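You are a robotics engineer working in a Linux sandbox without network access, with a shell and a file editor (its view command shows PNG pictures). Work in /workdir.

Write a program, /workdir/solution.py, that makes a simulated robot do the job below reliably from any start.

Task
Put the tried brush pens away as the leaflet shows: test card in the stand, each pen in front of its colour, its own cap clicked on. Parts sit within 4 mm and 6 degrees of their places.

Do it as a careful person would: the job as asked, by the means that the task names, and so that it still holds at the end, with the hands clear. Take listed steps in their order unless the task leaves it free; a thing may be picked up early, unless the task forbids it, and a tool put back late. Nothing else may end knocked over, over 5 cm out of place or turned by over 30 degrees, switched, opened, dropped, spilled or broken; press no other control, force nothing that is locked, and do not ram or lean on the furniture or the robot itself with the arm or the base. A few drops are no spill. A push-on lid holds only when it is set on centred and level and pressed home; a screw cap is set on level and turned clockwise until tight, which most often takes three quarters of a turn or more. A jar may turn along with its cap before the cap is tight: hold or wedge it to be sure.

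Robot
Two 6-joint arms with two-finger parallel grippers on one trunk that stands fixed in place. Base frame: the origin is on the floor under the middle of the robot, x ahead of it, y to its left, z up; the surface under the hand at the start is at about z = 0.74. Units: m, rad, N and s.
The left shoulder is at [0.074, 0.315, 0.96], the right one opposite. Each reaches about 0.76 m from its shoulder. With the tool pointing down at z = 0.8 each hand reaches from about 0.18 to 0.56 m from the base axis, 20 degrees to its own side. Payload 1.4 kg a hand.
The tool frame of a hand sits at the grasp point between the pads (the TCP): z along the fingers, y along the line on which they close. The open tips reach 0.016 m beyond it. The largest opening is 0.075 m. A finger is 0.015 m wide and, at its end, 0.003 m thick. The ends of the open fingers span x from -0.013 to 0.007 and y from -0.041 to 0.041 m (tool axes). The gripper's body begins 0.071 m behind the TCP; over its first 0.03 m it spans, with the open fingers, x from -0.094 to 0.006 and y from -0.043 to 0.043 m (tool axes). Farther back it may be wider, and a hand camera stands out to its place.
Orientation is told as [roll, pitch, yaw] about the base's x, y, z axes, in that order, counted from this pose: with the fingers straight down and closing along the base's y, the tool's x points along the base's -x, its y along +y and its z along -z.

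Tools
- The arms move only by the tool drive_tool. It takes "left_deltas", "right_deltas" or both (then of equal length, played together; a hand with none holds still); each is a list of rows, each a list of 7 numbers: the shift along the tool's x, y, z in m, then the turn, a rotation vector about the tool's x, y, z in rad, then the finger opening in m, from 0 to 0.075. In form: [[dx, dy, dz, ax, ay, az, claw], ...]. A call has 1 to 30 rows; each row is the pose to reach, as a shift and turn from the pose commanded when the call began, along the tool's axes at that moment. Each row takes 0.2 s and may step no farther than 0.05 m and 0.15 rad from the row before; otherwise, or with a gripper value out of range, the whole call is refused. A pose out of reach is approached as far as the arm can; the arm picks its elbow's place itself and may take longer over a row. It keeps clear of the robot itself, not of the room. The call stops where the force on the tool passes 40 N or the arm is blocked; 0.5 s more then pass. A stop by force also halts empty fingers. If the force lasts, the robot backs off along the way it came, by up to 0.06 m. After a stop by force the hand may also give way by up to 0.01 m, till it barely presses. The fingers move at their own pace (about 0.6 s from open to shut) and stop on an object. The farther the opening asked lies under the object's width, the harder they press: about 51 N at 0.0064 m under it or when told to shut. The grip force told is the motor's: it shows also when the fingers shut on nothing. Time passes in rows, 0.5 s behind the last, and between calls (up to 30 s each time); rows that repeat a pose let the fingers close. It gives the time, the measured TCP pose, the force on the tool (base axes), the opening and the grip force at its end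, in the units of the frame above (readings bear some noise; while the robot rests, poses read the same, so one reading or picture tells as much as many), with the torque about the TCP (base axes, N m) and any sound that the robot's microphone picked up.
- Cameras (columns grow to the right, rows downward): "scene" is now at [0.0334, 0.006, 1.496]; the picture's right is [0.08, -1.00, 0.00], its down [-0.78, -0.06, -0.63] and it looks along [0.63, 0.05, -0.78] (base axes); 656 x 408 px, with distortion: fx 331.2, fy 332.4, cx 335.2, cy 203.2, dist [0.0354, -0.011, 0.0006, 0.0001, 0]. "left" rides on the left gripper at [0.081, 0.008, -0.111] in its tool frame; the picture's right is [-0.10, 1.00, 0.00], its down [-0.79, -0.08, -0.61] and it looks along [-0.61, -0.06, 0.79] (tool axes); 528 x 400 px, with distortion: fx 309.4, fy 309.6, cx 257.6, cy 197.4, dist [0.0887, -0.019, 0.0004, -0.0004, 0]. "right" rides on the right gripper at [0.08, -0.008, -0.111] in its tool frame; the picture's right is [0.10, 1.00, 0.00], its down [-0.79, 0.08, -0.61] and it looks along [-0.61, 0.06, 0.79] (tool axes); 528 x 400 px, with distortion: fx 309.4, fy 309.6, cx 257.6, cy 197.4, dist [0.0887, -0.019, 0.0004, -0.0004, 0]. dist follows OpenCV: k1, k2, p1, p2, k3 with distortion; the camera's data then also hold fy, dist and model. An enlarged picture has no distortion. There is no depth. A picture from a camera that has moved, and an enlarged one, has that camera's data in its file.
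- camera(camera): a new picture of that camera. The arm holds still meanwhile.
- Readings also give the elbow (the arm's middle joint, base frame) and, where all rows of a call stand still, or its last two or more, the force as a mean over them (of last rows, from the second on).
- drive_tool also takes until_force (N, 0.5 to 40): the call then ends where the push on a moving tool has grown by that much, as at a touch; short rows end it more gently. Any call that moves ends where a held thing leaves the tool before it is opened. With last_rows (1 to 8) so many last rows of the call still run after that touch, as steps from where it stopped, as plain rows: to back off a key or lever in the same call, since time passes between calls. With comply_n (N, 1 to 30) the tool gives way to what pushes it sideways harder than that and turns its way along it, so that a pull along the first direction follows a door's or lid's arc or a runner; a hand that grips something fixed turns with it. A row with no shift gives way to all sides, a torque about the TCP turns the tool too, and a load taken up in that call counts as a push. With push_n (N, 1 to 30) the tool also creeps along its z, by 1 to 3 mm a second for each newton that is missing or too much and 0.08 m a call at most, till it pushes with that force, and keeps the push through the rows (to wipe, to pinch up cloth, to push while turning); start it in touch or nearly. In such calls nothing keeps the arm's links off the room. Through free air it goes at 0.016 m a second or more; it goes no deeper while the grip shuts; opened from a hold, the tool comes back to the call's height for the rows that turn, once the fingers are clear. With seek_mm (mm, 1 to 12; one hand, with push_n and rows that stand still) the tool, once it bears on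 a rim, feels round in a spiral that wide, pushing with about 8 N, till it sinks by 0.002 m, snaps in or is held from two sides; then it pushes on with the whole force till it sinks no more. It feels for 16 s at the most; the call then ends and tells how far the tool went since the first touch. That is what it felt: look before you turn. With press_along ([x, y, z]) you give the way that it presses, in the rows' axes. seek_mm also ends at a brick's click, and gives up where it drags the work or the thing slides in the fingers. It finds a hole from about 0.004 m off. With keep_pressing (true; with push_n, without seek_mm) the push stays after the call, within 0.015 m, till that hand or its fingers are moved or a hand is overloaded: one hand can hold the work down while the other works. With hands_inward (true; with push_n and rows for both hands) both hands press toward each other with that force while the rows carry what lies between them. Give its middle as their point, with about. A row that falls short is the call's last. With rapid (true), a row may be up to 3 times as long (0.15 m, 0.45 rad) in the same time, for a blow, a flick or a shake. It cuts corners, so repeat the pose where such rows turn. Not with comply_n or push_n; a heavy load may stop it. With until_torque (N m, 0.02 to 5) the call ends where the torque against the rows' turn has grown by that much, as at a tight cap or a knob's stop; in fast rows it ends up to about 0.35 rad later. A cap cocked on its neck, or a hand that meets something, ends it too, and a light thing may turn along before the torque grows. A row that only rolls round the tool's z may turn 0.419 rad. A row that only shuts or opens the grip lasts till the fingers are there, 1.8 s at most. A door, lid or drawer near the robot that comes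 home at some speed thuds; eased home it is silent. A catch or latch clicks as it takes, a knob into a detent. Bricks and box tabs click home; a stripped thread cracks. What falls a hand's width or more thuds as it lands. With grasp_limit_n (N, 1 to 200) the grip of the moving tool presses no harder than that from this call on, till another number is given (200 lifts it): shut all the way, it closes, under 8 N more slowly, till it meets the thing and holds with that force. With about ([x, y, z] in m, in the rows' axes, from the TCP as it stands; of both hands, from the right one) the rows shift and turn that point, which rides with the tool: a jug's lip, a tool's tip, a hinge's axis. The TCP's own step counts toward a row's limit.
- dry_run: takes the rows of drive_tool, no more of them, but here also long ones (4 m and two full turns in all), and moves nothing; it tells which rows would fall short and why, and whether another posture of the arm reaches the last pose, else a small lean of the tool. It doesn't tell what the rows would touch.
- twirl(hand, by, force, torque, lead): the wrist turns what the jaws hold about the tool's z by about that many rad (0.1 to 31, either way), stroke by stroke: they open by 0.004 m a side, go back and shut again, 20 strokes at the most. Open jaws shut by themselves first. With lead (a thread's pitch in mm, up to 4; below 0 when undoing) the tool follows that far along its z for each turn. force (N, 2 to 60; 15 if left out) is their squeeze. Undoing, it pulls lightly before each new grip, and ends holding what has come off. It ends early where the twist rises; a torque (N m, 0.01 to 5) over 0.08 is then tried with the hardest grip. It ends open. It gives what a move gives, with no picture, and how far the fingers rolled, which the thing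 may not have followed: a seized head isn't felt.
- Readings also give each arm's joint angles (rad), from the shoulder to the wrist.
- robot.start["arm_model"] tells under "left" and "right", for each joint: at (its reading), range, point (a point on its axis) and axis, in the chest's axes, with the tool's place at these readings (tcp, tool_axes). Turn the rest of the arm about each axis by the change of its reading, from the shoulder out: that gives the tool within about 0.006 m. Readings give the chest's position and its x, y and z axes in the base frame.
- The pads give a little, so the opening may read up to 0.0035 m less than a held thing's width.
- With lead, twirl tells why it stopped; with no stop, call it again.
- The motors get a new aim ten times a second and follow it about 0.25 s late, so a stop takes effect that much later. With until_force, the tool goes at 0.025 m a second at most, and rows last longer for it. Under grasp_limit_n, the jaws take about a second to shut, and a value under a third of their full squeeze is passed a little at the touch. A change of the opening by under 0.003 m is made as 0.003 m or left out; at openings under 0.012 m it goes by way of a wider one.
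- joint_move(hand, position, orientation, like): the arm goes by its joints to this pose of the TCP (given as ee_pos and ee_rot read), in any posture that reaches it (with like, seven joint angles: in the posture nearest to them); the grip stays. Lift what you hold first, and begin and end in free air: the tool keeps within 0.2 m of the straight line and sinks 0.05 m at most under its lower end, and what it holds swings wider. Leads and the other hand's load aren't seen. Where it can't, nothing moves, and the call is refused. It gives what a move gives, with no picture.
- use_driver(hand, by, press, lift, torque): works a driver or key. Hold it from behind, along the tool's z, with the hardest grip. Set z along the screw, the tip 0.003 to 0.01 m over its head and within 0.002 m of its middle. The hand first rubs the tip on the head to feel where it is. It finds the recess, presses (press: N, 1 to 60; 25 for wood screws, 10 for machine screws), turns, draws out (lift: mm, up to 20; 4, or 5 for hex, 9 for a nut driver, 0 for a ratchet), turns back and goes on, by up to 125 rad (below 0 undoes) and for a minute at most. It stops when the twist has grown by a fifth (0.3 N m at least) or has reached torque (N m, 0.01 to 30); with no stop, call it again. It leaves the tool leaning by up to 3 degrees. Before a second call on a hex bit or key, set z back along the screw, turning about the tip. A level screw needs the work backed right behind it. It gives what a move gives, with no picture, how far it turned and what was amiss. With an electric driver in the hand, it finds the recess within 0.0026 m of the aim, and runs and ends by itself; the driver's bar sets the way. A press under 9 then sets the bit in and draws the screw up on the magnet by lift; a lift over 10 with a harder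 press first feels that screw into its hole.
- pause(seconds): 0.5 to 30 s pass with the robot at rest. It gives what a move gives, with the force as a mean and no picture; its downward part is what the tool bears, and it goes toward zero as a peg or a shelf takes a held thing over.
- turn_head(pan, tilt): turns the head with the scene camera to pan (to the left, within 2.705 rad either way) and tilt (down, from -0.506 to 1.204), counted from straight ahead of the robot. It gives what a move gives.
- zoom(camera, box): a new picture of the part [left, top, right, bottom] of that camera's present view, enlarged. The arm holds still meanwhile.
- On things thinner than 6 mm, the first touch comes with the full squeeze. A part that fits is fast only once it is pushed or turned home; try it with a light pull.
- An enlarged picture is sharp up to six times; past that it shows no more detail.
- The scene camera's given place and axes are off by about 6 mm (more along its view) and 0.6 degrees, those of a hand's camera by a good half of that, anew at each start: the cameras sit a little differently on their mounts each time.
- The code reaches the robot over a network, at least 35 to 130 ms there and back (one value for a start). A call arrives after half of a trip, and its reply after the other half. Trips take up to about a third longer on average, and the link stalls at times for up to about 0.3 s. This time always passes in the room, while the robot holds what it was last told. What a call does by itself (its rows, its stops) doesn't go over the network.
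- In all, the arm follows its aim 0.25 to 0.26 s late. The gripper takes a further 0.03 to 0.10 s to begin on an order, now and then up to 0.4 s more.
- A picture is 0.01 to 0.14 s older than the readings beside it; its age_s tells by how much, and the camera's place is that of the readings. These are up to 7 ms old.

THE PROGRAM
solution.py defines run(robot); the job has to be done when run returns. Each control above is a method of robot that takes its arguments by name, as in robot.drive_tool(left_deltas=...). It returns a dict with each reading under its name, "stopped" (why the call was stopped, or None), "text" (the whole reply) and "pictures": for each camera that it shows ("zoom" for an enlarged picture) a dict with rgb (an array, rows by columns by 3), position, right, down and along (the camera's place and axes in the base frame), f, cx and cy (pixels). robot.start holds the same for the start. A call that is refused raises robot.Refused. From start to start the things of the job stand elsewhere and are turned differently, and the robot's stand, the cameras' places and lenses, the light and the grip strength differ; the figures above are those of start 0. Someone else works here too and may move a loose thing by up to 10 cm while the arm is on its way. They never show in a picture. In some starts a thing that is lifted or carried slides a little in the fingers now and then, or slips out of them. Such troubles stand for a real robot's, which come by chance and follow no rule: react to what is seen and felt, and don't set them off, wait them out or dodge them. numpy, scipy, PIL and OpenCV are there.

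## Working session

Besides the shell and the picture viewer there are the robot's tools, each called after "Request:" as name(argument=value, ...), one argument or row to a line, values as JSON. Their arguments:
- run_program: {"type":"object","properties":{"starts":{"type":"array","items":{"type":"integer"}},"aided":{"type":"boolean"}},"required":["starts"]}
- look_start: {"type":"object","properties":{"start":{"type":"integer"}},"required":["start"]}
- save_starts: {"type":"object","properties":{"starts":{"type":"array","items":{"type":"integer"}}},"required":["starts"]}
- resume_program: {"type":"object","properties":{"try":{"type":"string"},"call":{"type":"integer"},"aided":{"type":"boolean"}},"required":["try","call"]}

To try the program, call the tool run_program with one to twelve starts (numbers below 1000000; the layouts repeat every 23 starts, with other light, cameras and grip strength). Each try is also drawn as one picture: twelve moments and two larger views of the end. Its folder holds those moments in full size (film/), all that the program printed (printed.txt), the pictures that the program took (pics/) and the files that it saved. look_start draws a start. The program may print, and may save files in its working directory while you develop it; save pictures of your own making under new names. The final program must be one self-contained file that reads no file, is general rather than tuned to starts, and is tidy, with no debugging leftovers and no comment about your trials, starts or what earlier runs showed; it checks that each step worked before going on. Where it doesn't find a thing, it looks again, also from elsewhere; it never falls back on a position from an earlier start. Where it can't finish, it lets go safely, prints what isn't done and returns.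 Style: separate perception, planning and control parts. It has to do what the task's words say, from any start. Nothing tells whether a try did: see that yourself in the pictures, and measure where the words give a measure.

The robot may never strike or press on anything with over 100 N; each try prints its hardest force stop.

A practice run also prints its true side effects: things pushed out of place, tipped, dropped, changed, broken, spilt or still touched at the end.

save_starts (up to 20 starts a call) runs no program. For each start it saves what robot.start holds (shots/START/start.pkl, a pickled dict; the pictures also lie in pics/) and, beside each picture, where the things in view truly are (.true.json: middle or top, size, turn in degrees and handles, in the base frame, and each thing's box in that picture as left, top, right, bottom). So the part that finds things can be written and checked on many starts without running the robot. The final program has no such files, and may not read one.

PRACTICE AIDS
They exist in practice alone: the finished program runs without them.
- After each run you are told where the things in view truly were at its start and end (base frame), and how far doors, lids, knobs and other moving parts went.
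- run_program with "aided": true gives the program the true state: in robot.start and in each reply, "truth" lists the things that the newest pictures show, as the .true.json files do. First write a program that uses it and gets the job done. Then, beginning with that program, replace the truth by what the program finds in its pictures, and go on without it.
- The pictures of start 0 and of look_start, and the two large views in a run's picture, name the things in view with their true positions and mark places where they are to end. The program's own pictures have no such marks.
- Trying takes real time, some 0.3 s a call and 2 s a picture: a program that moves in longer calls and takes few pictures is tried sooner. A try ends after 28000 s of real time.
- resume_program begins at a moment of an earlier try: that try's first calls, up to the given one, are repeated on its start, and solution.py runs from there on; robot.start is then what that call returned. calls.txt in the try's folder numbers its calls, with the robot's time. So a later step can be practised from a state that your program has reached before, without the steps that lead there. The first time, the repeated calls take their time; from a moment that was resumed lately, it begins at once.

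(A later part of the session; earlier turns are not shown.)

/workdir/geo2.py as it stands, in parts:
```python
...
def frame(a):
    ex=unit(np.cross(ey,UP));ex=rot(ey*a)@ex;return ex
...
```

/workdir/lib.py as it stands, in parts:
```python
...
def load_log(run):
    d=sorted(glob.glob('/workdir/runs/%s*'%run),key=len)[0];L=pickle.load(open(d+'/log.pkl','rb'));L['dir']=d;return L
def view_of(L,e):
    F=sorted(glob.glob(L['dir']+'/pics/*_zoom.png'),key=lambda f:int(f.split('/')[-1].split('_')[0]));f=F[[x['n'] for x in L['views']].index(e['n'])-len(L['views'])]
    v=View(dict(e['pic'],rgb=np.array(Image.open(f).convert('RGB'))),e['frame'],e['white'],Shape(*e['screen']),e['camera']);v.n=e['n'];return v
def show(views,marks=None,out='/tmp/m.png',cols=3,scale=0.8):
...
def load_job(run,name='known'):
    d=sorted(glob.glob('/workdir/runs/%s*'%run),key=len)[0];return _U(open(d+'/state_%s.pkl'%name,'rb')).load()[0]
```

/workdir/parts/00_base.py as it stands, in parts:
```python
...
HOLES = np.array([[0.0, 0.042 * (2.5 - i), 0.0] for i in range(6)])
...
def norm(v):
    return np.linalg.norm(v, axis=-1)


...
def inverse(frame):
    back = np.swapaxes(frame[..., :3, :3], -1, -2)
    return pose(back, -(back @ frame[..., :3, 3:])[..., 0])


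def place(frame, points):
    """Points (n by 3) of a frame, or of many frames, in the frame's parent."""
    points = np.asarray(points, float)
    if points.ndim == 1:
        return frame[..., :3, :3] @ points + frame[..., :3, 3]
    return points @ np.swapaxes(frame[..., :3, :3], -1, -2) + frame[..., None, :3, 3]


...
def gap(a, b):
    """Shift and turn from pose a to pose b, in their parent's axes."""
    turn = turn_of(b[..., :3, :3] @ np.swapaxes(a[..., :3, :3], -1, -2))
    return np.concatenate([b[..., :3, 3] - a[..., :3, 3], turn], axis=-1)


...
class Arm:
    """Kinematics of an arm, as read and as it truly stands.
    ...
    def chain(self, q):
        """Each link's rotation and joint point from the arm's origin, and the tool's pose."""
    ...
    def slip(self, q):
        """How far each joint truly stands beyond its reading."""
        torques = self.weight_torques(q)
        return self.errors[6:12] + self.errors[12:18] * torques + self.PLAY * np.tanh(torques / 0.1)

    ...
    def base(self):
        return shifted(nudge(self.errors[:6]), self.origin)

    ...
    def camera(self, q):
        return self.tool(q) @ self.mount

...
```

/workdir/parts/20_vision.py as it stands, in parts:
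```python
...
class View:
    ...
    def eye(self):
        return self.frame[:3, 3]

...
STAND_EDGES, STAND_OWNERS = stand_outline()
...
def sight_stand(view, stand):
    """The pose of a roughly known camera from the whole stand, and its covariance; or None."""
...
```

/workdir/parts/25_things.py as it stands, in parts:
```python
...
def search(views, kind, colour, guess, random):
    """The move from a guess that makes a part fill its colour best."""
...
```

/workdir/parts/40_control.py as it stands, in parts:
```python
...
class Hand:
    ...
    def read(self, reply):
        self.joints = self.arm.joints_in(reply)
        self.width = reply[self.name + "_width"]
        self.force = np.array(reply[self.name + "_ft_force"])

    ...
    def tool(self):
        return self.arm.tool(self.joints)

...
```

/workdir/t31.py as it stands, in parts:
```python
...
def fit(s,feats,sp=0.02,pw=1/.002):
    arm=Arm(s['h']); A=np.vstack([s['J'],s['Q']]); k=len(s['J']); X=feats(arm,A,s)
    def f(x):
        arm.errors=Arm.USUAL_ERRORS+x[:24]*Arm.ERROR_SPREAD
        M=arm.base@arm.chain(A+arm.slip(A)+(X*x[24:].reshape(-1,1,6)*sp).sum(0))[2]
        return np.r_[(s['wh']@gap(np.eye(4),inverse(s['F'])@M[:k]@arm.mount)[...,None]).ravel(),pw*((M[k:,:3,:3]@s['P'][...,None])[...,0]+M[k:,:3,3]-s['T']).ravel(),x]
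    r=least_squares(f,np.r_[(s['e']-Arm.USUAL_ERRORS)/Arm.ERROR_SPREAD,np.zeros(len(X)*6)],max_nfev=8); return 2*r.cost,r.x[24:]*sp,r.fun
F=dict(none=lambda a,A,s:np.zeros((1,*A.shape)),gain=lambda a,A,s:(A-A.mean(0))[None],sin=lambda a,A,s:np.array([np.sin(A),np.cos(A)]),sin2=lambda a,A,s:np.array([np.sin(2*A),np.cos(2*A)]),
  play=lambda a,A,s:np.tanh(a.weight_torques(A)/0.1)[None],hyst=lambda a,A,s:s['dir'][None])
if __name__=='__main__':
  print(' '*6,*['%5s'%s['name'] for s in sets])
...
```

```bash
cd /workdir; cat > a.py <<'EOF'
from lib import *
sets=pickle.load(open('/tmp/sets.pkl','rb'))
print([s['name'] for s in sets])
for s in sets:
    arm=Arm(s['h']);arm.errors=s['e']
    m=gap(np.eye(4),inverse(s['F'])@arm.camera(s['J']));w=(s['wh']@m[...,None])[...,0]
    r=np.sqrt((w**2).mean(1))
    M=arm.tool(s['Q']);e=norm((M[:,:3,:3]@s['P'][...,None])[...,0]+M[:,:3,3]-s['T'])*1e3
    print(s['name'],r.round(1),np.percentile(e,[50,90,100]).round(1))
    if r.max()>3: print(np.c_[s['J'].round(2),(m*1e3).round(1)])
EOF
OMP_NUM_THREADS=1 python3 a.py | cut -c1-150
```

```text
['231l', '231r', '250l', '250r', '461l', '461r', '463l', '463r', '465l', '465r', '466l', '466r', '470l', '470r', '475l', '475r', '477l', '477r', '480l
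231l [0.7 0.7 0.7 0.8 0.4 0.5 0.9] [2.8 6.  7. ]
231r [0.4 0.4 0.6 0.7 0.5 0.5] [2.6 3.6 3.8]
250l [7.2 1.  0.5 0.7 1.8 0.4 1.2] [3.4 4.8 7.9]
[[-0.59  1.03  0.48  1.17  0.15  1.85  3.2  14.8   3.1   3.5  -4.9  20.8 ]
 [-0.1   1.    0.72  1.15 -0.76 -0.92 -1.7  -1.8  -1.4  -1.4   4.7   0.5 ]
 [-0.82  0.25  2.    0.08  0.54 -0.44  0.6  -0.3  -0.1   1.5  -2.5  -0.3 ]
 [-0.95  1.05  0.63  1.25  0.94  1.08 -1.   -0.8   0.3   1.4   1.    1.8 ]
 [-0.21  0.48  1.54  0.52 -0.46  1.83  0.3  -0.8  -2.6   2.7   0.3  -5.9 ]
 [-1.    1.04  0.64  1.24  0.89 -1.26  0.6   0.4   0.1  -0.2  -0.5  -1.9 ]
 [-0.09  0.59  1.54  0.46 -0.82 -1.7  -1.4  -0.2  -0.5  -6.3   1.   -3.5 ]]
250r [3.  0.8 2.9 0.8 1.3 2.  0.9] [2.8 4.2 8.6]
461l [0.7 0.5 0.8 0.7 0.5 0.9 0.9] [3.3 4.1 5.1]
461r [0.4 0.6 0.7 0.8 0.7 0.3 1.2] [2.1 3.5 4.4]
463l [1.6 0.7 2.7 3.7 2.1 3.2 2.4] [ 9.3 15.7 16.4]
[[ -0.4    0.93   0.59   1.2    0.06   1.25  -1.4   -2.8    0.5    1.4   -0.3    3.6 ]
 [ -0.38   0.19   2.09  -0.05  -0.22  -1.85   1.5   -1.1    0.2   -1.3   -4.    -1.6 ]
 [ -0.9    0.97   0.68   1.16   0.83  -1.06   7.1    1.4   -2.3    0.8   -9.7   -1.4 ]
 [  0.     1.05   0.67   1.23  -0.84  -0.82   0.5    4.2    2.3  -10.1   -4.8   -0.8 ]
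 [ -0.79   0.16   2.24  -0.19   0.56   1.75   2.2    3.2    0.2   -3.4   -0.6   -2.5 ]
 [ -0.02   1.     0.6    1.15  -0.56   1.86   1.2   -0.3   -4.9    6.     2.1    2.3 ]
 [  0.11   0.55   1.53   0.48  -0.85   0.43  -3.5   -0.1    1.4    2.6   -0.5   -4.  ]]
463r [0.7 1.6 2.  1.7 1.3 1.6 3. ] [4.5 7.3 9.4]
465l [0.4 0.5 0.6 0.5 0.4 0.3 0.8] [3.3 6.6 8.5]
465r [0.5 0.5 0.5 0.5 0.9 0.8 0.8] [2.2 3.  3.5]
466l [1.1 0.4 0.9 0.2 0.4 0.9 0.6] [2.  2.9 3.4]
466r [1.5 0.5 0.5 0.6 0.3 0.5 0.4] [2.1 3.4 3.6]
470l [0.7 0.3 0.6 0.7 0.2 0.7 0.6] [2.5 3.4 3.6]
470r [1.1 0.5 0.4 1.  0.6 0.8 0.4] [2.4 3.7 5.3]
475l [3.  1.7 0.6 1.4 1.2 0.5 1.1] [ 4.9  8.4 10.5]
475r [0.8 0.3 0.4 0.7 0.7 0.8 0.5] [2.3 2.9 3.7]
477l [3.8 1.1 0.9 1.1 0.7 0.7 0.9] [3.  5.  5.8]
[[ -0.43   0.99   0.51   1.26  -0.02  -0.47  -4.3   -0.3   -1.6   -3.4  -10.3    7.2 ]
 [ -0.36   0.07   2.18   0.01  -0.07   1.92  -0.1   -1.    -0.7    2.1    0.5   -4.5 ]
 [ -1.03   0.97   0.84   1.37   0.96   0.52  -0.5   -1.9    0.1   -5.6    3.2   -2.2 ]
 [  0.07   0.48   1.73   0.54  -1.03  -1.37   0.4   -0.1   -0.4   -3.5    0.7   -4.4 ]
 [ -0.78   0.02   2.31  -0.09   0.47  -0.48   0.8    0.8    0.8    2.5   -1.8    0.3 ]
 [ -0.14   1.     0.58   1.31  -0.47   1.5    0.8   -0.1    0.8   -1.1   -1.6    0.2 ]
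 [ -0.95   0.93   0.74   1.32   0.69  -1.49   0.3   -0.8   -0.     0.7    2.9    2.1 ]]
477r [2.9 1.6 0.7 1.4 2.3 2.2] [4.4 6.7 7. ]
480l [5.1 0.5 0.6 1.3 0.4 0.8 0.6] [ 3.4  7.3 21.9]
[[-0.58  1.01  0.53  1.15  0.15  1.85  2.5  10.9   2.1   3.5  -4.2  14.2 ]
 [-0.11  0.99  0.75  1.13 -0.76 -0.94 -1.   -1.1  -0.6  -1.3   2.2   0.1 ]
 [-0.82  0.25  1.97  0.11  0.54 -0.45  1.6  -0.2   0.1   1.4  -4.8  -2.2 ]
 [-0.1   0.64  1.37  0.64 -0.68  1.76  0.1   0.3  -1.7   4.    0.8  -5.6 ]
 [-0.98  1.04  0.62  1.21  0.84 -0.87  0.8  -0.2   0.2  -0.5   0.1  -1.5 ]
 [-0.14  0.49  1.77  0.2  -0.77 -1.78 -0.8   0.2  -0.1  -2.   -0.4  -3.1 ]
 [-0.86  1.14  0.54  1.13  0.86  1.35 -0.6  -0.6   0.1   1.2   1.8   2.1 ]]
480r [1.1 0.7 0.3 0.8 1.3 1. ] [2.7 5.  8. ]
```

```bash
cd /workdir; cat > a.py <<'EOF'
from lib import *
for run in ('024_start250','024_start463'):
    L=load_log(run)
    for c in L['calls'][:26]:
        r=c['r']
        print(c['n'],c['control'][:5],len(c['kw'].get('left_deltas',[])),r.get('time'),c['q']['left'].round(4),r.get('left_ft_force'),r.get('stopped') or '')
EOF
OMP_NUM_THREADS=1 python3 a.py | cut -c1-150
```

```text
Traceback (most recent call last):
  File "/workdir/a.py", line 3, in <module>
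    L=load_log(run)
  File "/workdir/lib.py", line 6, in load_log
    d=sorted(glob.glob('/workdir/runs/%s*'%run),key=len)[0];L=pickle.load(open(d+'/log.pkl','rb'));L['dir']=d;return L
      ~~~~~~~~~~~~~~~~~~~~~~~~~~~~~~~~~~~~~~~~~~~~~~~~~~^^^
IndexError: list index out of range
```

```bash
cd /workdir; ls -d runs/*start250 runs/024*; sed -i "s/'024_start250'/'024_start480'/" a.py; OMP_NUM_THREADS=1 python3 a.py | cut -c1-150
```

```text
runs/021_start250
runs/022_start250
runs/023_start250
runs/024_start461
runs/024_start462
runs/024_start463
runs/024_start465
runs/024_start466
runs/024_start469
runs/024_start470
runs/024_start471
runs/024_start475
runs/024_start477
runs/024_start480
runs/024_start482
1 joint 0 0.8 [0.5483 0.0906 1.7766 1.2757 0.0047 0.5357] [0.4, 0.3, -0.1] 
2 drive 0 3.7 [0.5483 0.0906 1.7767 1.2757 0.0046 0.5356] [0.4, 0.5, -0.1] 
3 joint 0 4.5 [0.5483 0.0906 1.7767 1.2757 0.0046 0.5356] [0.1, -0.1, -0.5] 
4 drive 11 7.4 [ 0.9897  0.1262  1.6055  1.4137 -0.0019  0.0928] [-0.7, -1.8, -0.9] 
5 zoom 0 None [ 0.9897  0.1262  1.6055  1.4137 -0.0019  0.0928] None 
6 zoom 0 None [ 0.9897  0.1262  1.6055  1.4137 -0.0019  0.0928] None 
7 zoom 0 None [ 0.9897  0.1262  1.6055  1.4137 -0.0019  0.0928] None 
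8 joint 0 10.0 [0.9881 0.1244 1.6074 1.4139 0.0003 0.0931] [1.4, 0.5, 1.0] 
9 drive 22 15.1 [-0.1675  0.7592  0.8342  1.2029  0.1062  1.4239] [-4.2, 0.1, -1.9] 
10 drive 16 18.9 [-0.5835  1.0058  0.5258  1.1456  0.1483  1.8489] [1.0, -1.3, 0.9] 
11 zoom 0 None [-0.5835  1.0058  0.5258  1.1456  0.1483  1.8489] None 
12 drive 22 24.4 [-0.2238  0.937   0.7332  1.1014 -0.588  -0.253 ] [4.5, -1.4, 0.5] 
13 drive 18 28.7 [-0.1127  0.9854  0.7487  1.1291 -0.7559 -0.9421] [-4.4, -0.3, -1.3] 
14 zoom 0 None [-0.1127  0.9854  0.7487  1.1291 -0.7559 -0.9421] None 
15 drive 26 35.1 [-0.8153  0.2513  1.9743  0.1061  0.5375 -0.4473] [1.5, -1.7, -0.7] 
16 zoom 0 None [-0.8153  0.2513  1.9743  0.1061  0.5375 -0.4473] None 
17 drive 27 41.8 [-0.0958  0.6355  1.3672  0.6391 -0.6831  1.7593] [-3.5, 0.4, 0.5] 
18 zoom 0 None [-0.0958  0.6355  1.3672  0.6391 -0.6831  1.7593] None 
19 drive 30 49.1 [-0.9795  1.0396  0.6249  1.2113  0.8383 -0.8689] [1.0, -0.8, 0.7] 
20 drive 2 50.1 [-0.9795  1.0397  0.625   1.2112  0.8383 -0.8689] [0.7, -0.1, 0.7] 
21 zoom 0 None [-0.9795  1.0397  0.625   1.2112  0.8383 -0.8689] None 
22 drive 30 57.2 [-0.1399  0.4902  1.772   0.2039 -0.7715 -1.7797] [3.0, -0.3, -0.6] 
23 drive 1 58.0 [-0.1399  0.4902  1.772   0.2039 -0.7715 -1.7797] [2.9, -1.7, -0.5] 
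24 zoom 0 None [-0.1399  0.4902  1.772   0.2039 -0.7715 -1.7797] None 
25 drive 27 64.6 [-0.6599  0.8234  0.9333  0.8582  0.3861  0.2547] [-3.4, 2.5, -1.8] 
26 drive 21 69.4 [-0.855   1.1429  0.5449  1.1328  0.8603  1.3483] [-2.3, 4.2, -1.1] 
1 joint 0 0.8 [0.5929 0.0815 1.7864 1.2803 0.009  0.5859] [-0.1, 0.1, -0.3] 
2 drive 0 3.6 [0.5929 0.0815 1.7864 1.2803 0.009  0.5859] [0.5, 0.8, -1.4] 
3 joint 0 4.5 [0.5929 0.0815 1.7864 1.2803 0.009  0.5859] [-0.8, 0.5, 1.0] 
4 drive 11 7.3 [0.986  0.12   1.6111 1.4103 0.0001 0.087 ] [-1.7, -1.5, -0.9] 
5 zoom 0 None [0.986  0.12   1.6111 1.4103 0.0001 0.087 ] None 
6 zoom 0 None [0.986  0.12   1.6111 1.4103 0.0001 0.087 ] None 
7 zoom 0 None [0.986  0.12   1.6111 1.4103 0.0001 0.087 ] None 
8 joint 0 10.1 [0.9861 0.122  1.6074 1.4102 0.002  0.087 ] [0.2, -1.7, -1.2] 
9 drive 30 16.8 [-0.4046  0.9296  0.5915  1.2034  0.0565  1.2473] [-3.7, 2.1, -1.5] 
10 drive 1 17.6 [-0.4046  0.9296  0.5915  1.2034  0.0565  1.2473] [-3.6, 1.4, -1.1] 
11 zoom 0 None [-0.4046  0.9296  0.5915  1.2034  0.0565  1.2473] None 
12 drive 22 23.0 [-0.3819  0.3564  1.7594  0.1989 -0.1654 -1.2322] [2.7, -1.0, -0.9] 
13 drive 14 26.5 [-0.3766  0.1871  2.0908 -0.0539 -0.2216 -1.8453] [2.3, -0.1, -0.5] 
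14 zoom 0 None [-0.3766  0.1871  2.0908 -0.0539 -0.2216 -1.8453] None 
15 drive 25 32.6 [-0.9022  0.9742  0.679   1.1639  0.8321 -1.0564] [-1.9, 4.2, -1.1] 
16 zoom 0 None [-0.9022  0.9742  0.679   1.1639  0.8321 -1.0564] None 
17 drive 28 39.5 [ 0.0022  1.0536  0.6678  1.2291 -0.8446 -0.8151] [0.9, -0.1, -0.2] 
18 zoom 0 None [ 0.0022  1.0536  0.6678  1.2291 -0.8446 -0.8151] None 
19 drive 26 45.9 [-0.5392  0.3546  1.7315  0.2793  0.1226  0.9584] [2.7, -1.4, 0.1] 
20 drive 17 49.9 [-0.7894  0.1612  2.2415 -0.1915  0.564   1.7475] [1.5, -0.8, -0.4] 
21 zoom 0 None [-0.7894  0.1612  2.2415 -0.1915  0.564   1.7475] None 
22 drive 18 54.7 [-0.0179  1.0034  0.604   1.1505 -0.5553  1.861 ] [4.3, 0.5, 1.5] 
23 zoom 0 None [-0.0179  1.0034  0.604   1.1505 -0.5553  1.861 ] None 
24 drive 22 60.4 [ 0.1117  0.5522  1.531   0.4832 -0.8477  0.4289] [2.9, 0.5, -0.7] 
25 zoom 0 None [ 0.1117  0.5522  1.531   0.4832 -0.8477  0.4289] None 
26 drive 18 64.9 [0.9949 0.0487 1.7018 1.3158 0.0263 0.1148] [0.4, 0.7, -0.1] 
```

```bash
cd /workdir; cat > a.py <<'EOF'
from lib import *
sets=pickle.load(open('/tmp/sets.pkl','rb'))
for s in sets:
    if s['name'] not in('250l','480l','477l','475l','250r','463l','463r','477r'): continue
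    arm=Arm(s['h']);k=len(s['J'])
    def f(x):
        arm.errors=Arm.USUAL_ERRORS+x*Arm.ERROR_SPREAD
        M=arm.tool(s['Q'])
        return np.r_[(s['wh']@gap(np.eye(4),inverse(s['F'])@arm.camera(s['J']))[...,None]).ravel(),((M[:,:3,:3]@s['P'][...,None])[...,0]+M[:,:3,3]-s['T']).ravel()/.002,x]
    x=least_squares(f,(s['e']-Arm.USUAL_ERRORS)/Arm.ERROR_SPREAD,loss='cauchy',f_scale=1.5).x;r=f(x)
    print(s['name'],'zeros',(arm.errors[6:12]*1e3).round(),'base',(arm.errors[:6]*1e3).round())
    for i,q in enumerate(s['J']):
        w=r[6*i:6*i+6]
        if np.sqrt((w**2).mean())<1.8: continue
        g=lambda d:(s['wh'][i]@gap(np.eye(4),inverse(s['F'][i])@arm.camera(q+d)))
        one=[least_squares(lambda a:g(np.eye(6)[j]*a),0.0) for j in range(6)];j=np.argmin([o.cost for o in one])
        print('  ',i,q.round(2),'%.1f'%np.sqrt((w**2).mean()),(least_squares(lambda d:np.r_[g(d),d/0.02],np.zeros(6)).x*1e3).round(),'best single',j,(one[j].x*1e3).round(),'%.1f'%np.sqrt(one[j].cost/3))
EOF
OMP_NUM_THREADS=1 python3 a.py | cut -c1-170
```

```text
250l zeros [  3.  -9.   6. -52.  -4. -20.] base [ -7.  -0.   2.   2. -12.   2.]
   0 [-0.59  1.03  0.48  1.17  0.15  1.85] 7.8 [ 23.  11.  -5. -10.  -3.   1.] best single 0 [20.] 2.7
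250r zeros [ -3.   1.   8. -59.  -3.  18.] base [ -6.   0.   4.   1. -11.  -1.]
   0 [ 0.41  1.    0.5   1.19  0.03 -1.39] 3.0 [-10.   8.  -2.  -7.   5.  -3.] best single 0 [-6.] 2.0
   2 [0.03 1.13 0.5  1.32 0.88 1.38] 3.3 [-7. 17. -9. -8.  6. -3.] best single 0 [-5.] 2.7
   5 [-0.02  0.77  1.05  1.01  0.73 -0.92] 2.1 [ 5.  0. -1.  2.  1. -1.] best single 0 [6.] 0.3
463l zeros [ -2.  10.  -5.  71. -20. -28.] base [  9.  10.   3.   0. -13.  -1.]
   0 [-0.4   0.93  0.59  1.2   0.06  1.25] 2.3 [ -1.  -3.  -2.   3. -10.  -1.] best single 4 [-11.] 1.2
   1 [-0.38  0.19  2.09 -0.05 -0.22 -1.85] 1.8 [-2.  4. -7.  4. -7. -3.] best single 4 [-9.] 0.8
   2 [-0.9   0.97  0.68  1.16  0.83 -1.06] 2.2 [ 1.  6. -8. -5. -2. -1.] best single 3 [-9.] 0.7
   3 [ 0.    1.05  0.67  1.23 -0.84 -0.82] 6.5 [-14. -18.  31.   2.  -6.  -2.] best single 0 [-15.] 4.0
   4 [-0.79  0.16  2.24 -0.19  0.56  1.75] 2.6 [ 16.   0.  -2.  -9. -18.  11.] best single 2 [-4.] 2.3
   5 [-0.02  1.    0.6   1.15 -0.56  1.86] 5.5 [-11.   1.   7.   0.  -8.  -4.] best single 0 [-11.] 2.8
463r zeros [ -7.   2. -18.  87.  25. -13.] base [  7.   1.  -8.   5. -18.  -4.]
   1 [ 0.64  0.3   1.88  0.09 -0.    1.84] 2.7 [ -9.   4. -10.  10.   1.  -5.] best single 0 [-7.] 1.3
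   2 [0.11 1.05 0.64 1.14 0.86 1.42] 2.0 [ 0. -3.  7.  8. -2. -3.] best single 3 [12.] 0.6
   3 [ 0.97  0.98  0.73  1.03 -0.8   1.1 ] 2.4 [ -6.  11. -17.   1.  -0.  -5.] best single 0 [-5.] 1.7
   5 [ 0.98  0.98  0.78  1.18 -0.98 -0.53] 2.4 [ -6.  12. -20.   1.   4. -12.] best single 1 [3.] 2.2
   6 [ 0.03  1.04  0.55  1.19  0.79 -0.53] 2.7 [  4. -12.  20.   2.  -3.  -3.] best single 3 [10.] 1.8
475l zeros [  8. -17.  -6. 102. -24.  20.] base [ 17.   1. -10.  -3. -10.   4.]
   0 [-0.49  1.    0.42  1.34  0.11 -0.6 ] 5.5 [ -5. -17.  28.   9.  -0. -16.] best single 3 [20.] 3.5
477l zeros [-4.  3.  4. 36. 34.  7.] base [  3.   0.  -0.  -3. -18.  -2.]
   0 [-0.43  0.99  0.51  1.26 -0.02 -0.47] 4.3 [13. -2.  7.  2. -2.  0.] best single 0 [12.] 1.7
477r zeros [   1.  -10.   67. -168.    7.   45.] base [-20.   1.  14.   1. -10.   1.]
   0 [0.62 0.95 0.5  1.29 0.05 1.83] 4.1 [-12.  14. -17.   3.   6.  -6.] best single 0 [-9.] 2.4
   3 [ 0.52  0.25  2.2  -0.11  0.17  1.77] 1.9 [  5.   2. -17.  19.  -4.   6.] best single 2 [-3.] 1.5
   4 [ 0.13  1.    0.61  1.31  0.48 -1.71] 3.1 [-1. 16. -9. -4.  1.  1.] best single 1 [8.] 1.8
   5 [ 0.99  0.96  0.64  1.41 -0.75  1.32] 2.0 [ 1. -3.  4. 10. -2.  9.] best single 3 [6.] 1.3
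480l zeros [  7.  -8.  -1. -48.  -5. -27.] base [ -9.   4.   1.   3. -14.   4.]
   0 [-0.58  1.01  0.53  1.15  0.15  1.85] 5.6 [18.  8. -3. -8. -5.  2.] best single 0 [14.] 2.1
```

```bash
cd /workdir; cat > a.py <<'EOF'
from lib import *
import re
V=[];S=[]
for run,ns in (('024_start480',(11,14)),('024_start463',(18,23)),('024_start475',(10,11)),('024_start477',(10,11))):
    L=load_log(run);st=sorted([int(re.findall(r'state_(\d+)',f)[0]) for f in glob.glob(L['dir']+'/state_*.pkl')]); job=load_job(run,str(st[0]))
    for e in L['views']:
        if e['n'] in ns and e['camera']!='scene':
            v=view_of(L,e);arm=job.rig.hands[e['camera']].arm;v.frame=arm.camera(e['joints'][e['camera']]);f0=v.frame
            s=sight_stand(v,job.stand);print(run,e['n'],s is not None and (np.sqrt(np.diag(s[1]))*1e3).round(1),e['pic'].get('age_s'),(gap(f0,v.frame)*1e3).round(1))
            V.append(v);S.append((job.stand,v.frame@inverse(f0)@job.stand))
show(V,lambda k,v:[(place(S[k][0],STAND_EDGES[0]),(0,255,0)),(place(S[k][1],HOLES),(255,0,0))],cols=3,scale=0.9)
EOF
OMP_NUM_THREADS=1 python3 a.py | cut -c1-170
```

```text
024_start480 11 [2.3 2.4 0.5 6.9 5.9 5.2] 0.096 [ 8.   7.7 -2.6 -4.8  7.9 12.1]
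024_start480 14 [1.5 0.9 0.7 2.5 4.2 1.1] 0.107 [ 0.5  1.2 -0.8 -2.  -1.  -1.2]
024_start463 18 [1.4 0.8 0.6 2.3 3.9 1.3] 0.094 [-3.4 -2.8  1.9 -2.9  8.5 -6.7]
024_start463 23 [0.9 0.7 0.4 1.7 1.6 4.4] 0.125 [-1.8 -4.2 -2.2 -3.6  4.5 -3.5]
024_start475 10 [1.1 0.9 0.3 3.  3.1 1.1] 0.025 [-3.9 -1.4 -0.1 -1.3  5.1  7.8]
024_start477 10 [1.  0.9 0.4 3.1 3.  1.3] 0.037 [ 1.8  4.1 -1.1  0.2  4.6 12.1]
```

View /tmp/m.png

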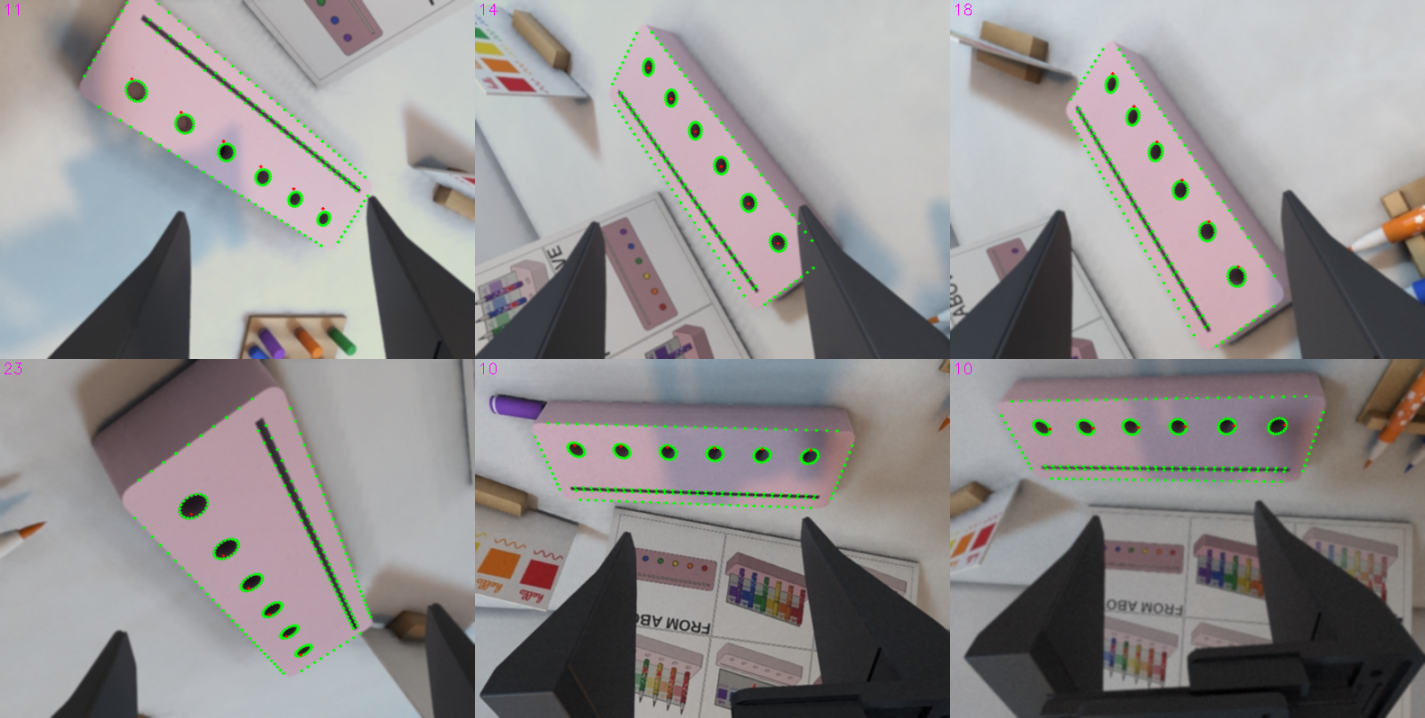

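```bash
cd /workdir; cat t30.py | cut -c1-260; cat > a.py <<'EOF'
from t31 import *
S=[s for s in sets if s['name'] in('250l','480l','477l','475l','250r','463l','463r','477r','231l','465l')]
print(' '*6,*['%5s'%s['name'] for s in S])
print('  none',*['%5.0f'%fit(s,F['none'])[0] for s in S])
for k in (3,4,6,8,9,10,12,16,20):
    print('%6d'%k,*['%5.0f'%fit(s,lambda a,A,s:np.array([np.sin(k*A),np.cos(k*A)]),sp=0.006)[0] for s in S],flush=True)
EOF
OMP_NUM_THREADS=1 python3 a.py | cut -c1-170
```

```text
from lib import *
def direction(L,h,b=0.004):
    out={};l=None
    for s in L['sends']:
        if s['hand']!=h: continue
        for v in list(s['rows'])+[s['q']]:
            l=v if l is None else np.clip(l,v-b,v+b)
        out[s['n']]=(l-s['q'])/b
    return out
def at(S,n): return S[max(k for k in S if k<=n)]
sets=[]
for f in sorted(glob.glob('/tmp/d_02*.pkl')):
    r=f[7:-4]; E,D,cal=pickle.load(open(f,'rb')); L=load_log(r)
    for h in HANDS:
        S=direction(L,h,0.015); J,F,C=(np.array(p) for p in zip(*cal[h])); N,Q,P,T=(np.array([d[i] for d in D[h]]) for i in range(4))
        nj=[[e['n'] for e in L['views'] if (e['joints'][h]==j).all()][0] for j in J]
        sets.append(dict(name=r[-3:]+h[0],h=h,e=E[h],J=J,F=F,wh=np.linalg.inv(np.linalg.cholesky(C+np.diag(np.array([.0006]*3+[.002]*3)**2))),Q=Q,P=P,T=T,dir=np.array([at(S,n) for n in [*nj,*N]])))
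pickle.dump(sets,open('/tmp/sets.pkl','wb'))
        231l  250l  250r  463l  463r  465l  475l  477l  477r  480l
  none   102   346   185   676   243   119   241   153   244   307
     3    92   227   155   557   174   100   177   113   210   214
     4    93   219   145   568   179   107   173   103   198   214
     6    96   168   124   536   174   110   201    99   193   196
     8    95   169   119   604   220   109   198   127   199   217
     9    91   155   131   560   194   106   201   114   186   212
    10    90   158   132   513   193   102   189   117   174   233
    12    89   220   141   494   191   105   199   117   174   207
    16    96   237   124   530   157   103   180    98   192   206
    20    92   271   118   534   160    96   203   100   176   216
```

```bash
cd /workdir; cat > a.py <<'EOF'
from t31 import *
S=[s for s in sets if s['name'] in('250l','480l','477l','475l','250r','463l','463r','477r','231l','465l')]
def fit2(s,j):
    arm=Arm(s['h']); A=np.vstack([s['J'],s['Q']]); k=len(s['J'])
    def f(x):
        arm.errors=Arm.USUAL_ERRORS+x[:24]*Arm.ERROR_SPREAD
        M=arm.base@arm.chain(A+arm.slip(A)+np.outer(x[24:]*0.015,np.eye(6)[j]))[2]
        return np.r_[(s['wh']@gap(np.eye(4),inverse(s['F'])@M[:k]@arm.mount)[...,None]).ravel(),500*((M[k:,:3,:3]@s['P'][...,None])[...,0]+M[k:,:3,3]-s['T']).ravel(),x]
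    r=least_squares(f,np.r_[(s['e']-Arm.USUAL_ERRORS)/Arm.ERROR_SPREAD,np.zeros(len(A))],max_nfev=8); return 2*r.cost,r.x[24:]*15,A
print(' '*6,*['%5s'%s['name'] for s in S])
print('  none',*['%5.0f'%fit(s,F['none'])[0] for s in S])
for j in range(6): print('%6d'%j,*['%5.0f'%fit2(s,j)[0] for s in S],flush=True)
for s in S:
    if s['name'] in ('463l','480l'):
        c,d,A=fit2(s,0);print(s['name']);print(' '.join('%.2f/%+.0f:%+.0f'%(a[0],dd[0],x) for a,dd,x in zip(A,s['dir'],d)))
EOF
OMP_NUM_THREADS=1 python3 a.py
```

```text
        231l  250l  250r  463l  463r  465l  475l  477l  477r  480l
  none   102   346   185   676   243   119   241   153   244   307
     0    78    52    67   277   174    93   203    50   157    70
     1    69   326   152   584   210    96   191   131   209   289
     2    65   329   168   538   164    69   186   116   220   287
     3    69   332   175   515   144    73   170   116   202   287
     4    85   159   126   454   197    98   203   116   183   151
     5    99   290   166   615   228   115   220   122   232   271
463l
-0.40/+1:-7 -0.38/-1:-3 -0.90/+1:-2 0.00/-1:-16 -0.79/+1:+2 -0.02/-1:-14 0.11/-1:-0 0.09/+1:-1 -0.39/+1:+19 -0.12/+1:-1 -0.46/+1:+11 0.16/+1:-0 -0.41/+1:+24 -0.98/+1:+9 -0.43/-1:-28 -0.84/+1:+10 -0.48/-1:-10 -0.92/+1:+12 -0.50/-1:-7 -0.43/+1:+3 -0.52/-0:-14 -0.47/-1:-0 -0.40/-1:+12
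480l
-0.58/+1:+12 -0.11/-1:-2 -0.82/+1:-1 -0.10/-1:-6 -0.98/+1:-1 -0.14/-1:-5 -0.86/+1:-1 -0.20/+0:-3 -0.47/+1:+3 0.01/+0:-6 -0.66/+1:-3 0.12/+1:-4 -0.38/+1:-3 -0.91/+0:-1 -0.16/-1:+29 -0.38/+1:-3 -0.60/+1:-1
```

```bash
cd /workdir; cat > a.py <<'EOF'
from t31 import *
def fit2(s,j):
    arm=Arm(s['h']); A=np.vstack([s['J'],s['Q']]); k=len(s['J'])
    def f(x):
        arm.errors=Arm.USUAL_ERRORS+x[:24]*Arm.ERROR_SPREAD
        M=arm.base@arm.chain(A+arm.slip(A)+np.outer(x[24:]*0.015,np.eye(6)[j]))[2]
        return np.r_[(s['wh']@gap(np.eye(4),inverse(s['F'])@M[:k]@arm.mount)[...,None]).ravel(),500*((M[k:,:3,:3]@s['P'][...,None])[...,0]+M[k:,:3,3]-s['T']).ravel(),x]
    r=least_squares(f,np.r_[(s['e']-Arm.USUAL_ERRORS)/Arm.ERROR_SPREAD,np.zeros(len(A))],max_nfev=8); return 2*r.cost,r.x[24:]*15,A
for s in sets:
    if s['name'] in ('463l','480l'):
        L=load_log('024_start'+s['name'][:3]);h=s['h']
        c,d,A=fit2(s,0);print(s['name'])
        for a,x in zip(A,d):
            n=[e['n'] for e in L['views'] if (e['joints'][h]==a).all()][0]
            sd=[z for z in L['sends'] if z['hand']==h and z['n']<=n][-1];r=sd['rows'][:,0]
            print('#%d q0 %.2f q4 %.2f off %+.0f  lag %+.1f rows %d travel %+.0f last'%(n,a[0],a[4],x,(r[-1]-a[0])*1e3,len(r),(r[-1]-r[0])*1e3),(np.diff(r)[-11:-3]*1e3).round().astype(int))
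EOF
OMP_NUM_THREADS=1 python3 a.py
```

```text
463l
#11 q0 -0.40 q4 0.06 off -7  lag +0.1 rows 31 travel -1380 last [-66 -60 -41 -22  -4   0   0   0]
#14 q0 -0.38 q4 -0.22 off -3  lag +0.8 rows 36 travel +29 last [1 1 1 0 0 0 0 0]
#16 q0 -0.90 q4 0.83 off -2  lag -3.0 rows 25 travel -530 last [-36 -33 -23 -13  -3   0   0   0]
#18 q0 0.00 q4 -0.84 off -16  lag -1.3 rows 28 travel +891 last [42 43 27 10  0  0  0  0]
#21 q0 -0.79 q4 0.56 off +2  lag -0.7 rows 43 travel -783 last [-30 -24 -15  -6   0   0   0   0]
#23 q0 -0.02 q4 -0.56 off -14  lag -1.9 rows 18 travel +752 last [89 80 54 31  7  0  0  0]
#25 q0 0.11 q4 -0.85 off -0  lag +2.9 rows 22 travel +133 last [11  9  6  3  0  0  0  0]
#187 q0 0.09 q4 -0.12 off -1  lag -1.2 rows 13 travel -1 last [0 0 0 0 0 0 0 0]
#193 q0 -0.39 q4 -0.99 off +19  lag -0.9 rows 20 travel -480 last [-39 -39 -39 -34 -23 -12  -2   0]
#313 q0 -0.12 q4 -0.02 off -1  lag -1.1 rows 13 travel -2 last [0 0 0 0 0 0 0 0]
#319 q0 -0.46 q4 -0.51 off +11  lag +3.1 rows 16 travel -323 last [-43 -43 -42 -32 -20  -8   0   0]
#382 q0 0.16 q4 -0.16 off -0  lag +1.4 rows 13 travel -2 last [0 0 0 0 0 0 0 0]
#388 q0 -0.41 q4 -0.90 off +24  lag -0.4 rows 26 travel -570 last [-42 -42 -43 -37 -25 -13  -2   0]
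#643 q0 -0.98 q4 -0.02 off +9  lag -1.8 rows 12 travel +3 last [0 0 1 0 0 0 0 0]
#649 q0 -0.43 q4 0.66 off -28  lag +1.6 rows 26 travel +544 last [ 0  8 22 37 36 21  6  0]
#736 q0 -0.84 q4 -0.12 off +10  lag +0.2 rows 13 travel +3 last [0 2 0 0 0 0 0 0]
#742 q0 -0.48 q4 0.54 off -10  lag +5.0 rows 21 travel +366 last [31 25 17  8  1 20 19  0]
#782 q0 -0.92 q4 -0.06 off +12  lag -0.6 rows 12 travel +3 last [0 0 0 2 0 0 0 0]
#788 q0 -0.50 q4 0.37 off -7  lag +0.9 rows 19 travel +409 last [44 34 21  8  0 14 13  0]
#841 q0 -0.43 q4 -0.42 off +3  lag +2.2 rows 2 travel +0 last []
#846 q0 -0.52 q4 0.20 off -14  lag -4.2 rows 18 travel -100 last [-14 -12  -8  -4  -1  11   7   0]
#1104 q0 -0.47 q4 0.06 off -0  lag +1.0 rows 13 travel +2 last [0 0 0 0 0 0 0 0]
#1111 q0 -0.40 q4 -1.17 off +12  lag +0.8 rows 26 travel +68 last [3 3 3 3 2 1 0 0]
480l
#11 q0 -0.58 q4 0.15 off +12  lag +0.4 rows 38 travel -1560 last [-55 -40 -23  -6   0   0   0   0]
#14 q0 -0.11 q4 -0.76 off -2  lag +0.3 rows 40 travel +463 last [1 1 2 1 0 0 0 0]
#16 q0 -0.82 q4 0.54 off -1  lag -1.0 rows 26 travel -693 last [ -4 -12 -36 -34 -11   0   0   0]
#18 q0 -0.10 q4 -0.68 off -6  lag +2.3 rows 27 travel +722 last [50 47 34 20  6  0  0  0]
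#21 q0 -0.98 q4 0.84 off -1  lag -1.9 rows 32 travel -876 last [ -1  -6 -16 -11  -1   0   0   0]
#24 q0 -0.14 q4 -0.77 off -5  lag +3.0 rows 31 travel +834 last [53 40 24  7  0  0  0  0]
#27 q0 -0.86 q4 0.86 off -1  lag -1.9 rows 48 travel -710 last [-15 -12  -7  -3   0   0   0   0]
#218 q0 -0.20 q4 0.00 off -3  lag +0.2 rows 12 travel +4 last [0 0 2 0 0 0 0 0]
#224 q0 -0.47 q4 -0.65 off +3  lag -0.5 rows 15 travel -257 last [-37 -37 -36 -32 -22 -12  -2   0]
#264 q0 0.01 q4 -0.13 off -6  lag +0.7 rows 12 travel +3 last [0 0 0 0 2 0 0 0]
#270 q0 -0.66 q4 -0.06 off -3  lag -3.0 rows 17 travel -657 last [-73 -72 -71 -61 -40 -20  -2   0]
#480 q0 0.12 q4 -0.22 off -4  lag +0.0 rows 12 travel +5 last [0 0 0 4 0 0 0 0]
#486 q0 -0.38 q4 -0.77 off -3  lag -1.7 rows 17 travel -491 last [-53 -53 -53 -49 -35 -20  -6   0]
#526 q0 -0.91 q4 -0.13 off -1  lag -0.2 rows 13 travel -1 last [0 0 0 0 0 0 0 0]
#531 q0 -0.16 q4 -0.92 off +29  lag -1.3 rows 25 travel +747 last [ 9 25 42 44 28 11  0  0]
#851 q0 -0.38 q4 -0.87 off -3  lag -0.6 rows 2 travel +0 last []
#859 q0 -0.60 q4 -0.26 off -1  lag -1.1 rows 29 travel -219 last [-10 -10 -11 -10  -7  -4  -1   0]
```

```bash
cd /workdir; cat > t32.py <<'EOF'
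from lib import *
sets=pickle.load(open('/tmp/sets.pkl','rb'))
def ev(s,free,hy,loss='soft_l1',fs=2.5,sc=None):
    arm=Arm(s['h']);arm.errors=s['e'];k=len(s['J'])
    C=np.linalg.inv(np.swapaxes(s['wh'],1,2)@s['wh'])
    Js=np.stack([gap(np.eye(4),inverse(arm.camera(s['J']))@arm.camera(s['J']+1e-4*e))/1e-4*f for e,f in zip(np.eye(6),free)],-1)
    wh=np.linalg.inv(np.linalg.cholesky(C+Js@np.swapaxes(Js,1,2)))
    D=np.clip(s['dir'],-1,1);sp=Arm.ERROR_SPREAD*(1 if sc is None else sc)
    def f(x):
        arm.errors=Arm.USUAL_ERRORS+x[:24]*sp
        return np.r_[(wh@gap(np.eye(4),inverse(s['F'])@arm.camera(s['J']+D[:k]*(x[24:]*hy[1]+hy[0])))[...,None]).ravel(),x]
    x=least_squares(f,np.r_[(s['e']-Arm.USUAL_ERRORS)/sp,np.zeros(6)],max_nfev=10).x
    x=least_squares(f,x,loss=loss,f_scale=fs,max_nfev=10).x;f(x)
    M=arm.tool(s['Q']+D[k:]*(x[24:]*hy[1]+hy[0]));e=(M[:,:3,:3]@s['P'][...,None])[...,0]+M[:,:3,3]-s['T']
    return np.sqrt((e**2).sum(1).mean())*1e3,np.percentile(norm(e),75)*1e3
z=np.zeros(6);e0=np.eye(6)[0]
if __name__=='__main__':
  print(' '*9,*['%4s'%s['name'] for s in sets])
  for name,a in dict(base=(z,(z,z)),q5=(e0*.005,(z,z)),q10=(e0*.01,(z,z)),q5h=(e0*.005,(e0*.002,e0*.003)),q5H=(e0*.005,(e0*.002,z)),all=(np.array([5,2,2,4,4,4])*1e-3,(e0*.002,z))).items():
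    R=np.array([ev(s,*a) for s in sets]);print('%9s'%name,*['%4.1f'%r for r in R[:,0]],'|',R.mean(0).round(2),flush=True)
EOF
OMP_NUM_THREADS=1 python3 t32.py
```

```text
          231l 231r 250l 250r 461l 461r 463l 463r 465l 465r 466l 466r 470l 470r 475l 475r 477l 477r 480l 480r
     base  3.9  2.6  3.8  3.6  3.3  2.4 10.7  5.4  4.7  2.3  2.1  2.8  2.7  2.5  5.9  2.3  3.5  4.7  7.7  3.7 | [4.03 4.43]
       q5  4.4  2.7  3.1  3.2  3.1  2.8 10.4  6.0  4.8  2.1  2.3  3.2  2.6  2.5  6.2  2.5  3.6  4.6  7.3  3.5 | [4.05 4.37]
      q10  4.7  2.7  3.2  3.2  3.2  2.9 10.4  6.4  4.9  2.2  2.4  3.2  2.7  2.5  6.2  2.5  3.7  4.5  7.3  3.4 | [4.1  4.41]
      q5h  4.8  2.5  4.0  3.2  2.9  2.9  9.5  6.1  5.0  2.2  2.5  3.3  2.5  2.4  6.3  2.5  3.7  4.7  8.0  3.4 | [4.11 4.4 ]
      q5H  4.6  2.4  3.6  3.3  2.9  2.9  9.8  6.0  4.9  2.2  2.4  3.3  2.4  2.4  6.3  2.5  3.7  4.6  7.8  3.5 | [4.08 4.38]
      all  4.8  2.6  3.7  3.5  3.0  3.0  9.5  6.1  5.1  2.4  2.7  3.2  2.5  2.6  5.1  2.8  3.7  4.7  7.8  3.4 | [4.11 4.48]
```

```bash
cd /workdir; cat > t33.py <<'EOF'
import sys,glob,re
for d in sorted(glob.glob('/workdir/runs/%s_*'%sys.argv[1])):
    out=[];n=0;sb=0
    try: lines=open(d+'/notes.txt').read().split('\n')
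    except: continue
    for l in lines:
        if '  down ' in l or '  depths' in l: n+=1
        if 'SETBACK' in l: sb+=1
        m=re.search(r'DONE (\w+) (\w+)',l)
        if m:
            ok='True' in l
            out.append(('K' if m[1]=='card' else m[2][0])+str(n)+('' if ok else '!')+('s%d'%sb if sb else ''));n=0;sb=0
    print(d.split('start')[1],' '.join(out),lines[-2].split()[:2] if len(lines)>1 else '')
EOF
python3 t33.py 024
```

```text
461 K3 p1 p1 p1 p1 p2 p1 c1 c1 c1 c1 c1 c0! c1 ['#749', '1391s']
462 K1s1 p1 p1 p18s1 p1 p1 p22!s4 p8!s4 p0!s4 ['#1575', '2386s']
463 K2 p1 p1 p2 p2 p4 p8 c4 c2 c1 c3 c0!s1 c0!s1 c0!s1 c0!s1 c0!s1 c0!s1 c0!s1 c0!s1 c0!s3 c0! c2 c1 ['#1250', '2158s']
465 K1 p1 p1 p1 p1 p1 p1 c1 c1 c1 c1 c1 c1 ['#706', '1362s']
466 K4 p2 p1 p1 p1 p1 p1 c1 c1 c0! c1 c1 c1 c1 ['#761', '1385s']
469 K1 p1 p1 p1 p1 p16 p1 c1 c1 c1 c1 c1 c1 ['#910', '1494s']
470 K2s1 p1 p1 p1 p1 p1 p1 c1 c1 c1 c0! c1 c1 c1 ['#669', '1237s']
471 K1 p0!s1 p1 p1 p28s2 p4 p4 p1 c2 c7 c1 c1 c2 c3 ['#1160', '1839s']
475 K1 p1 p1 p1 p1 p1 p1 c1 c3 c1 c1 c1 c1 ['#660', '1226s']
477 K1 p1 p1 p1 p1 p1 p1 c5 c1 c1 c0!s4 c2 c1 c1 ['#799', '1435s']
480 K2 p1 p1 p9s1 p1 p1 p1 c9s1 c1 c1 c1 c1 c11s1 ['#1001', '1750s']
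482  ['#89', '181s']
```

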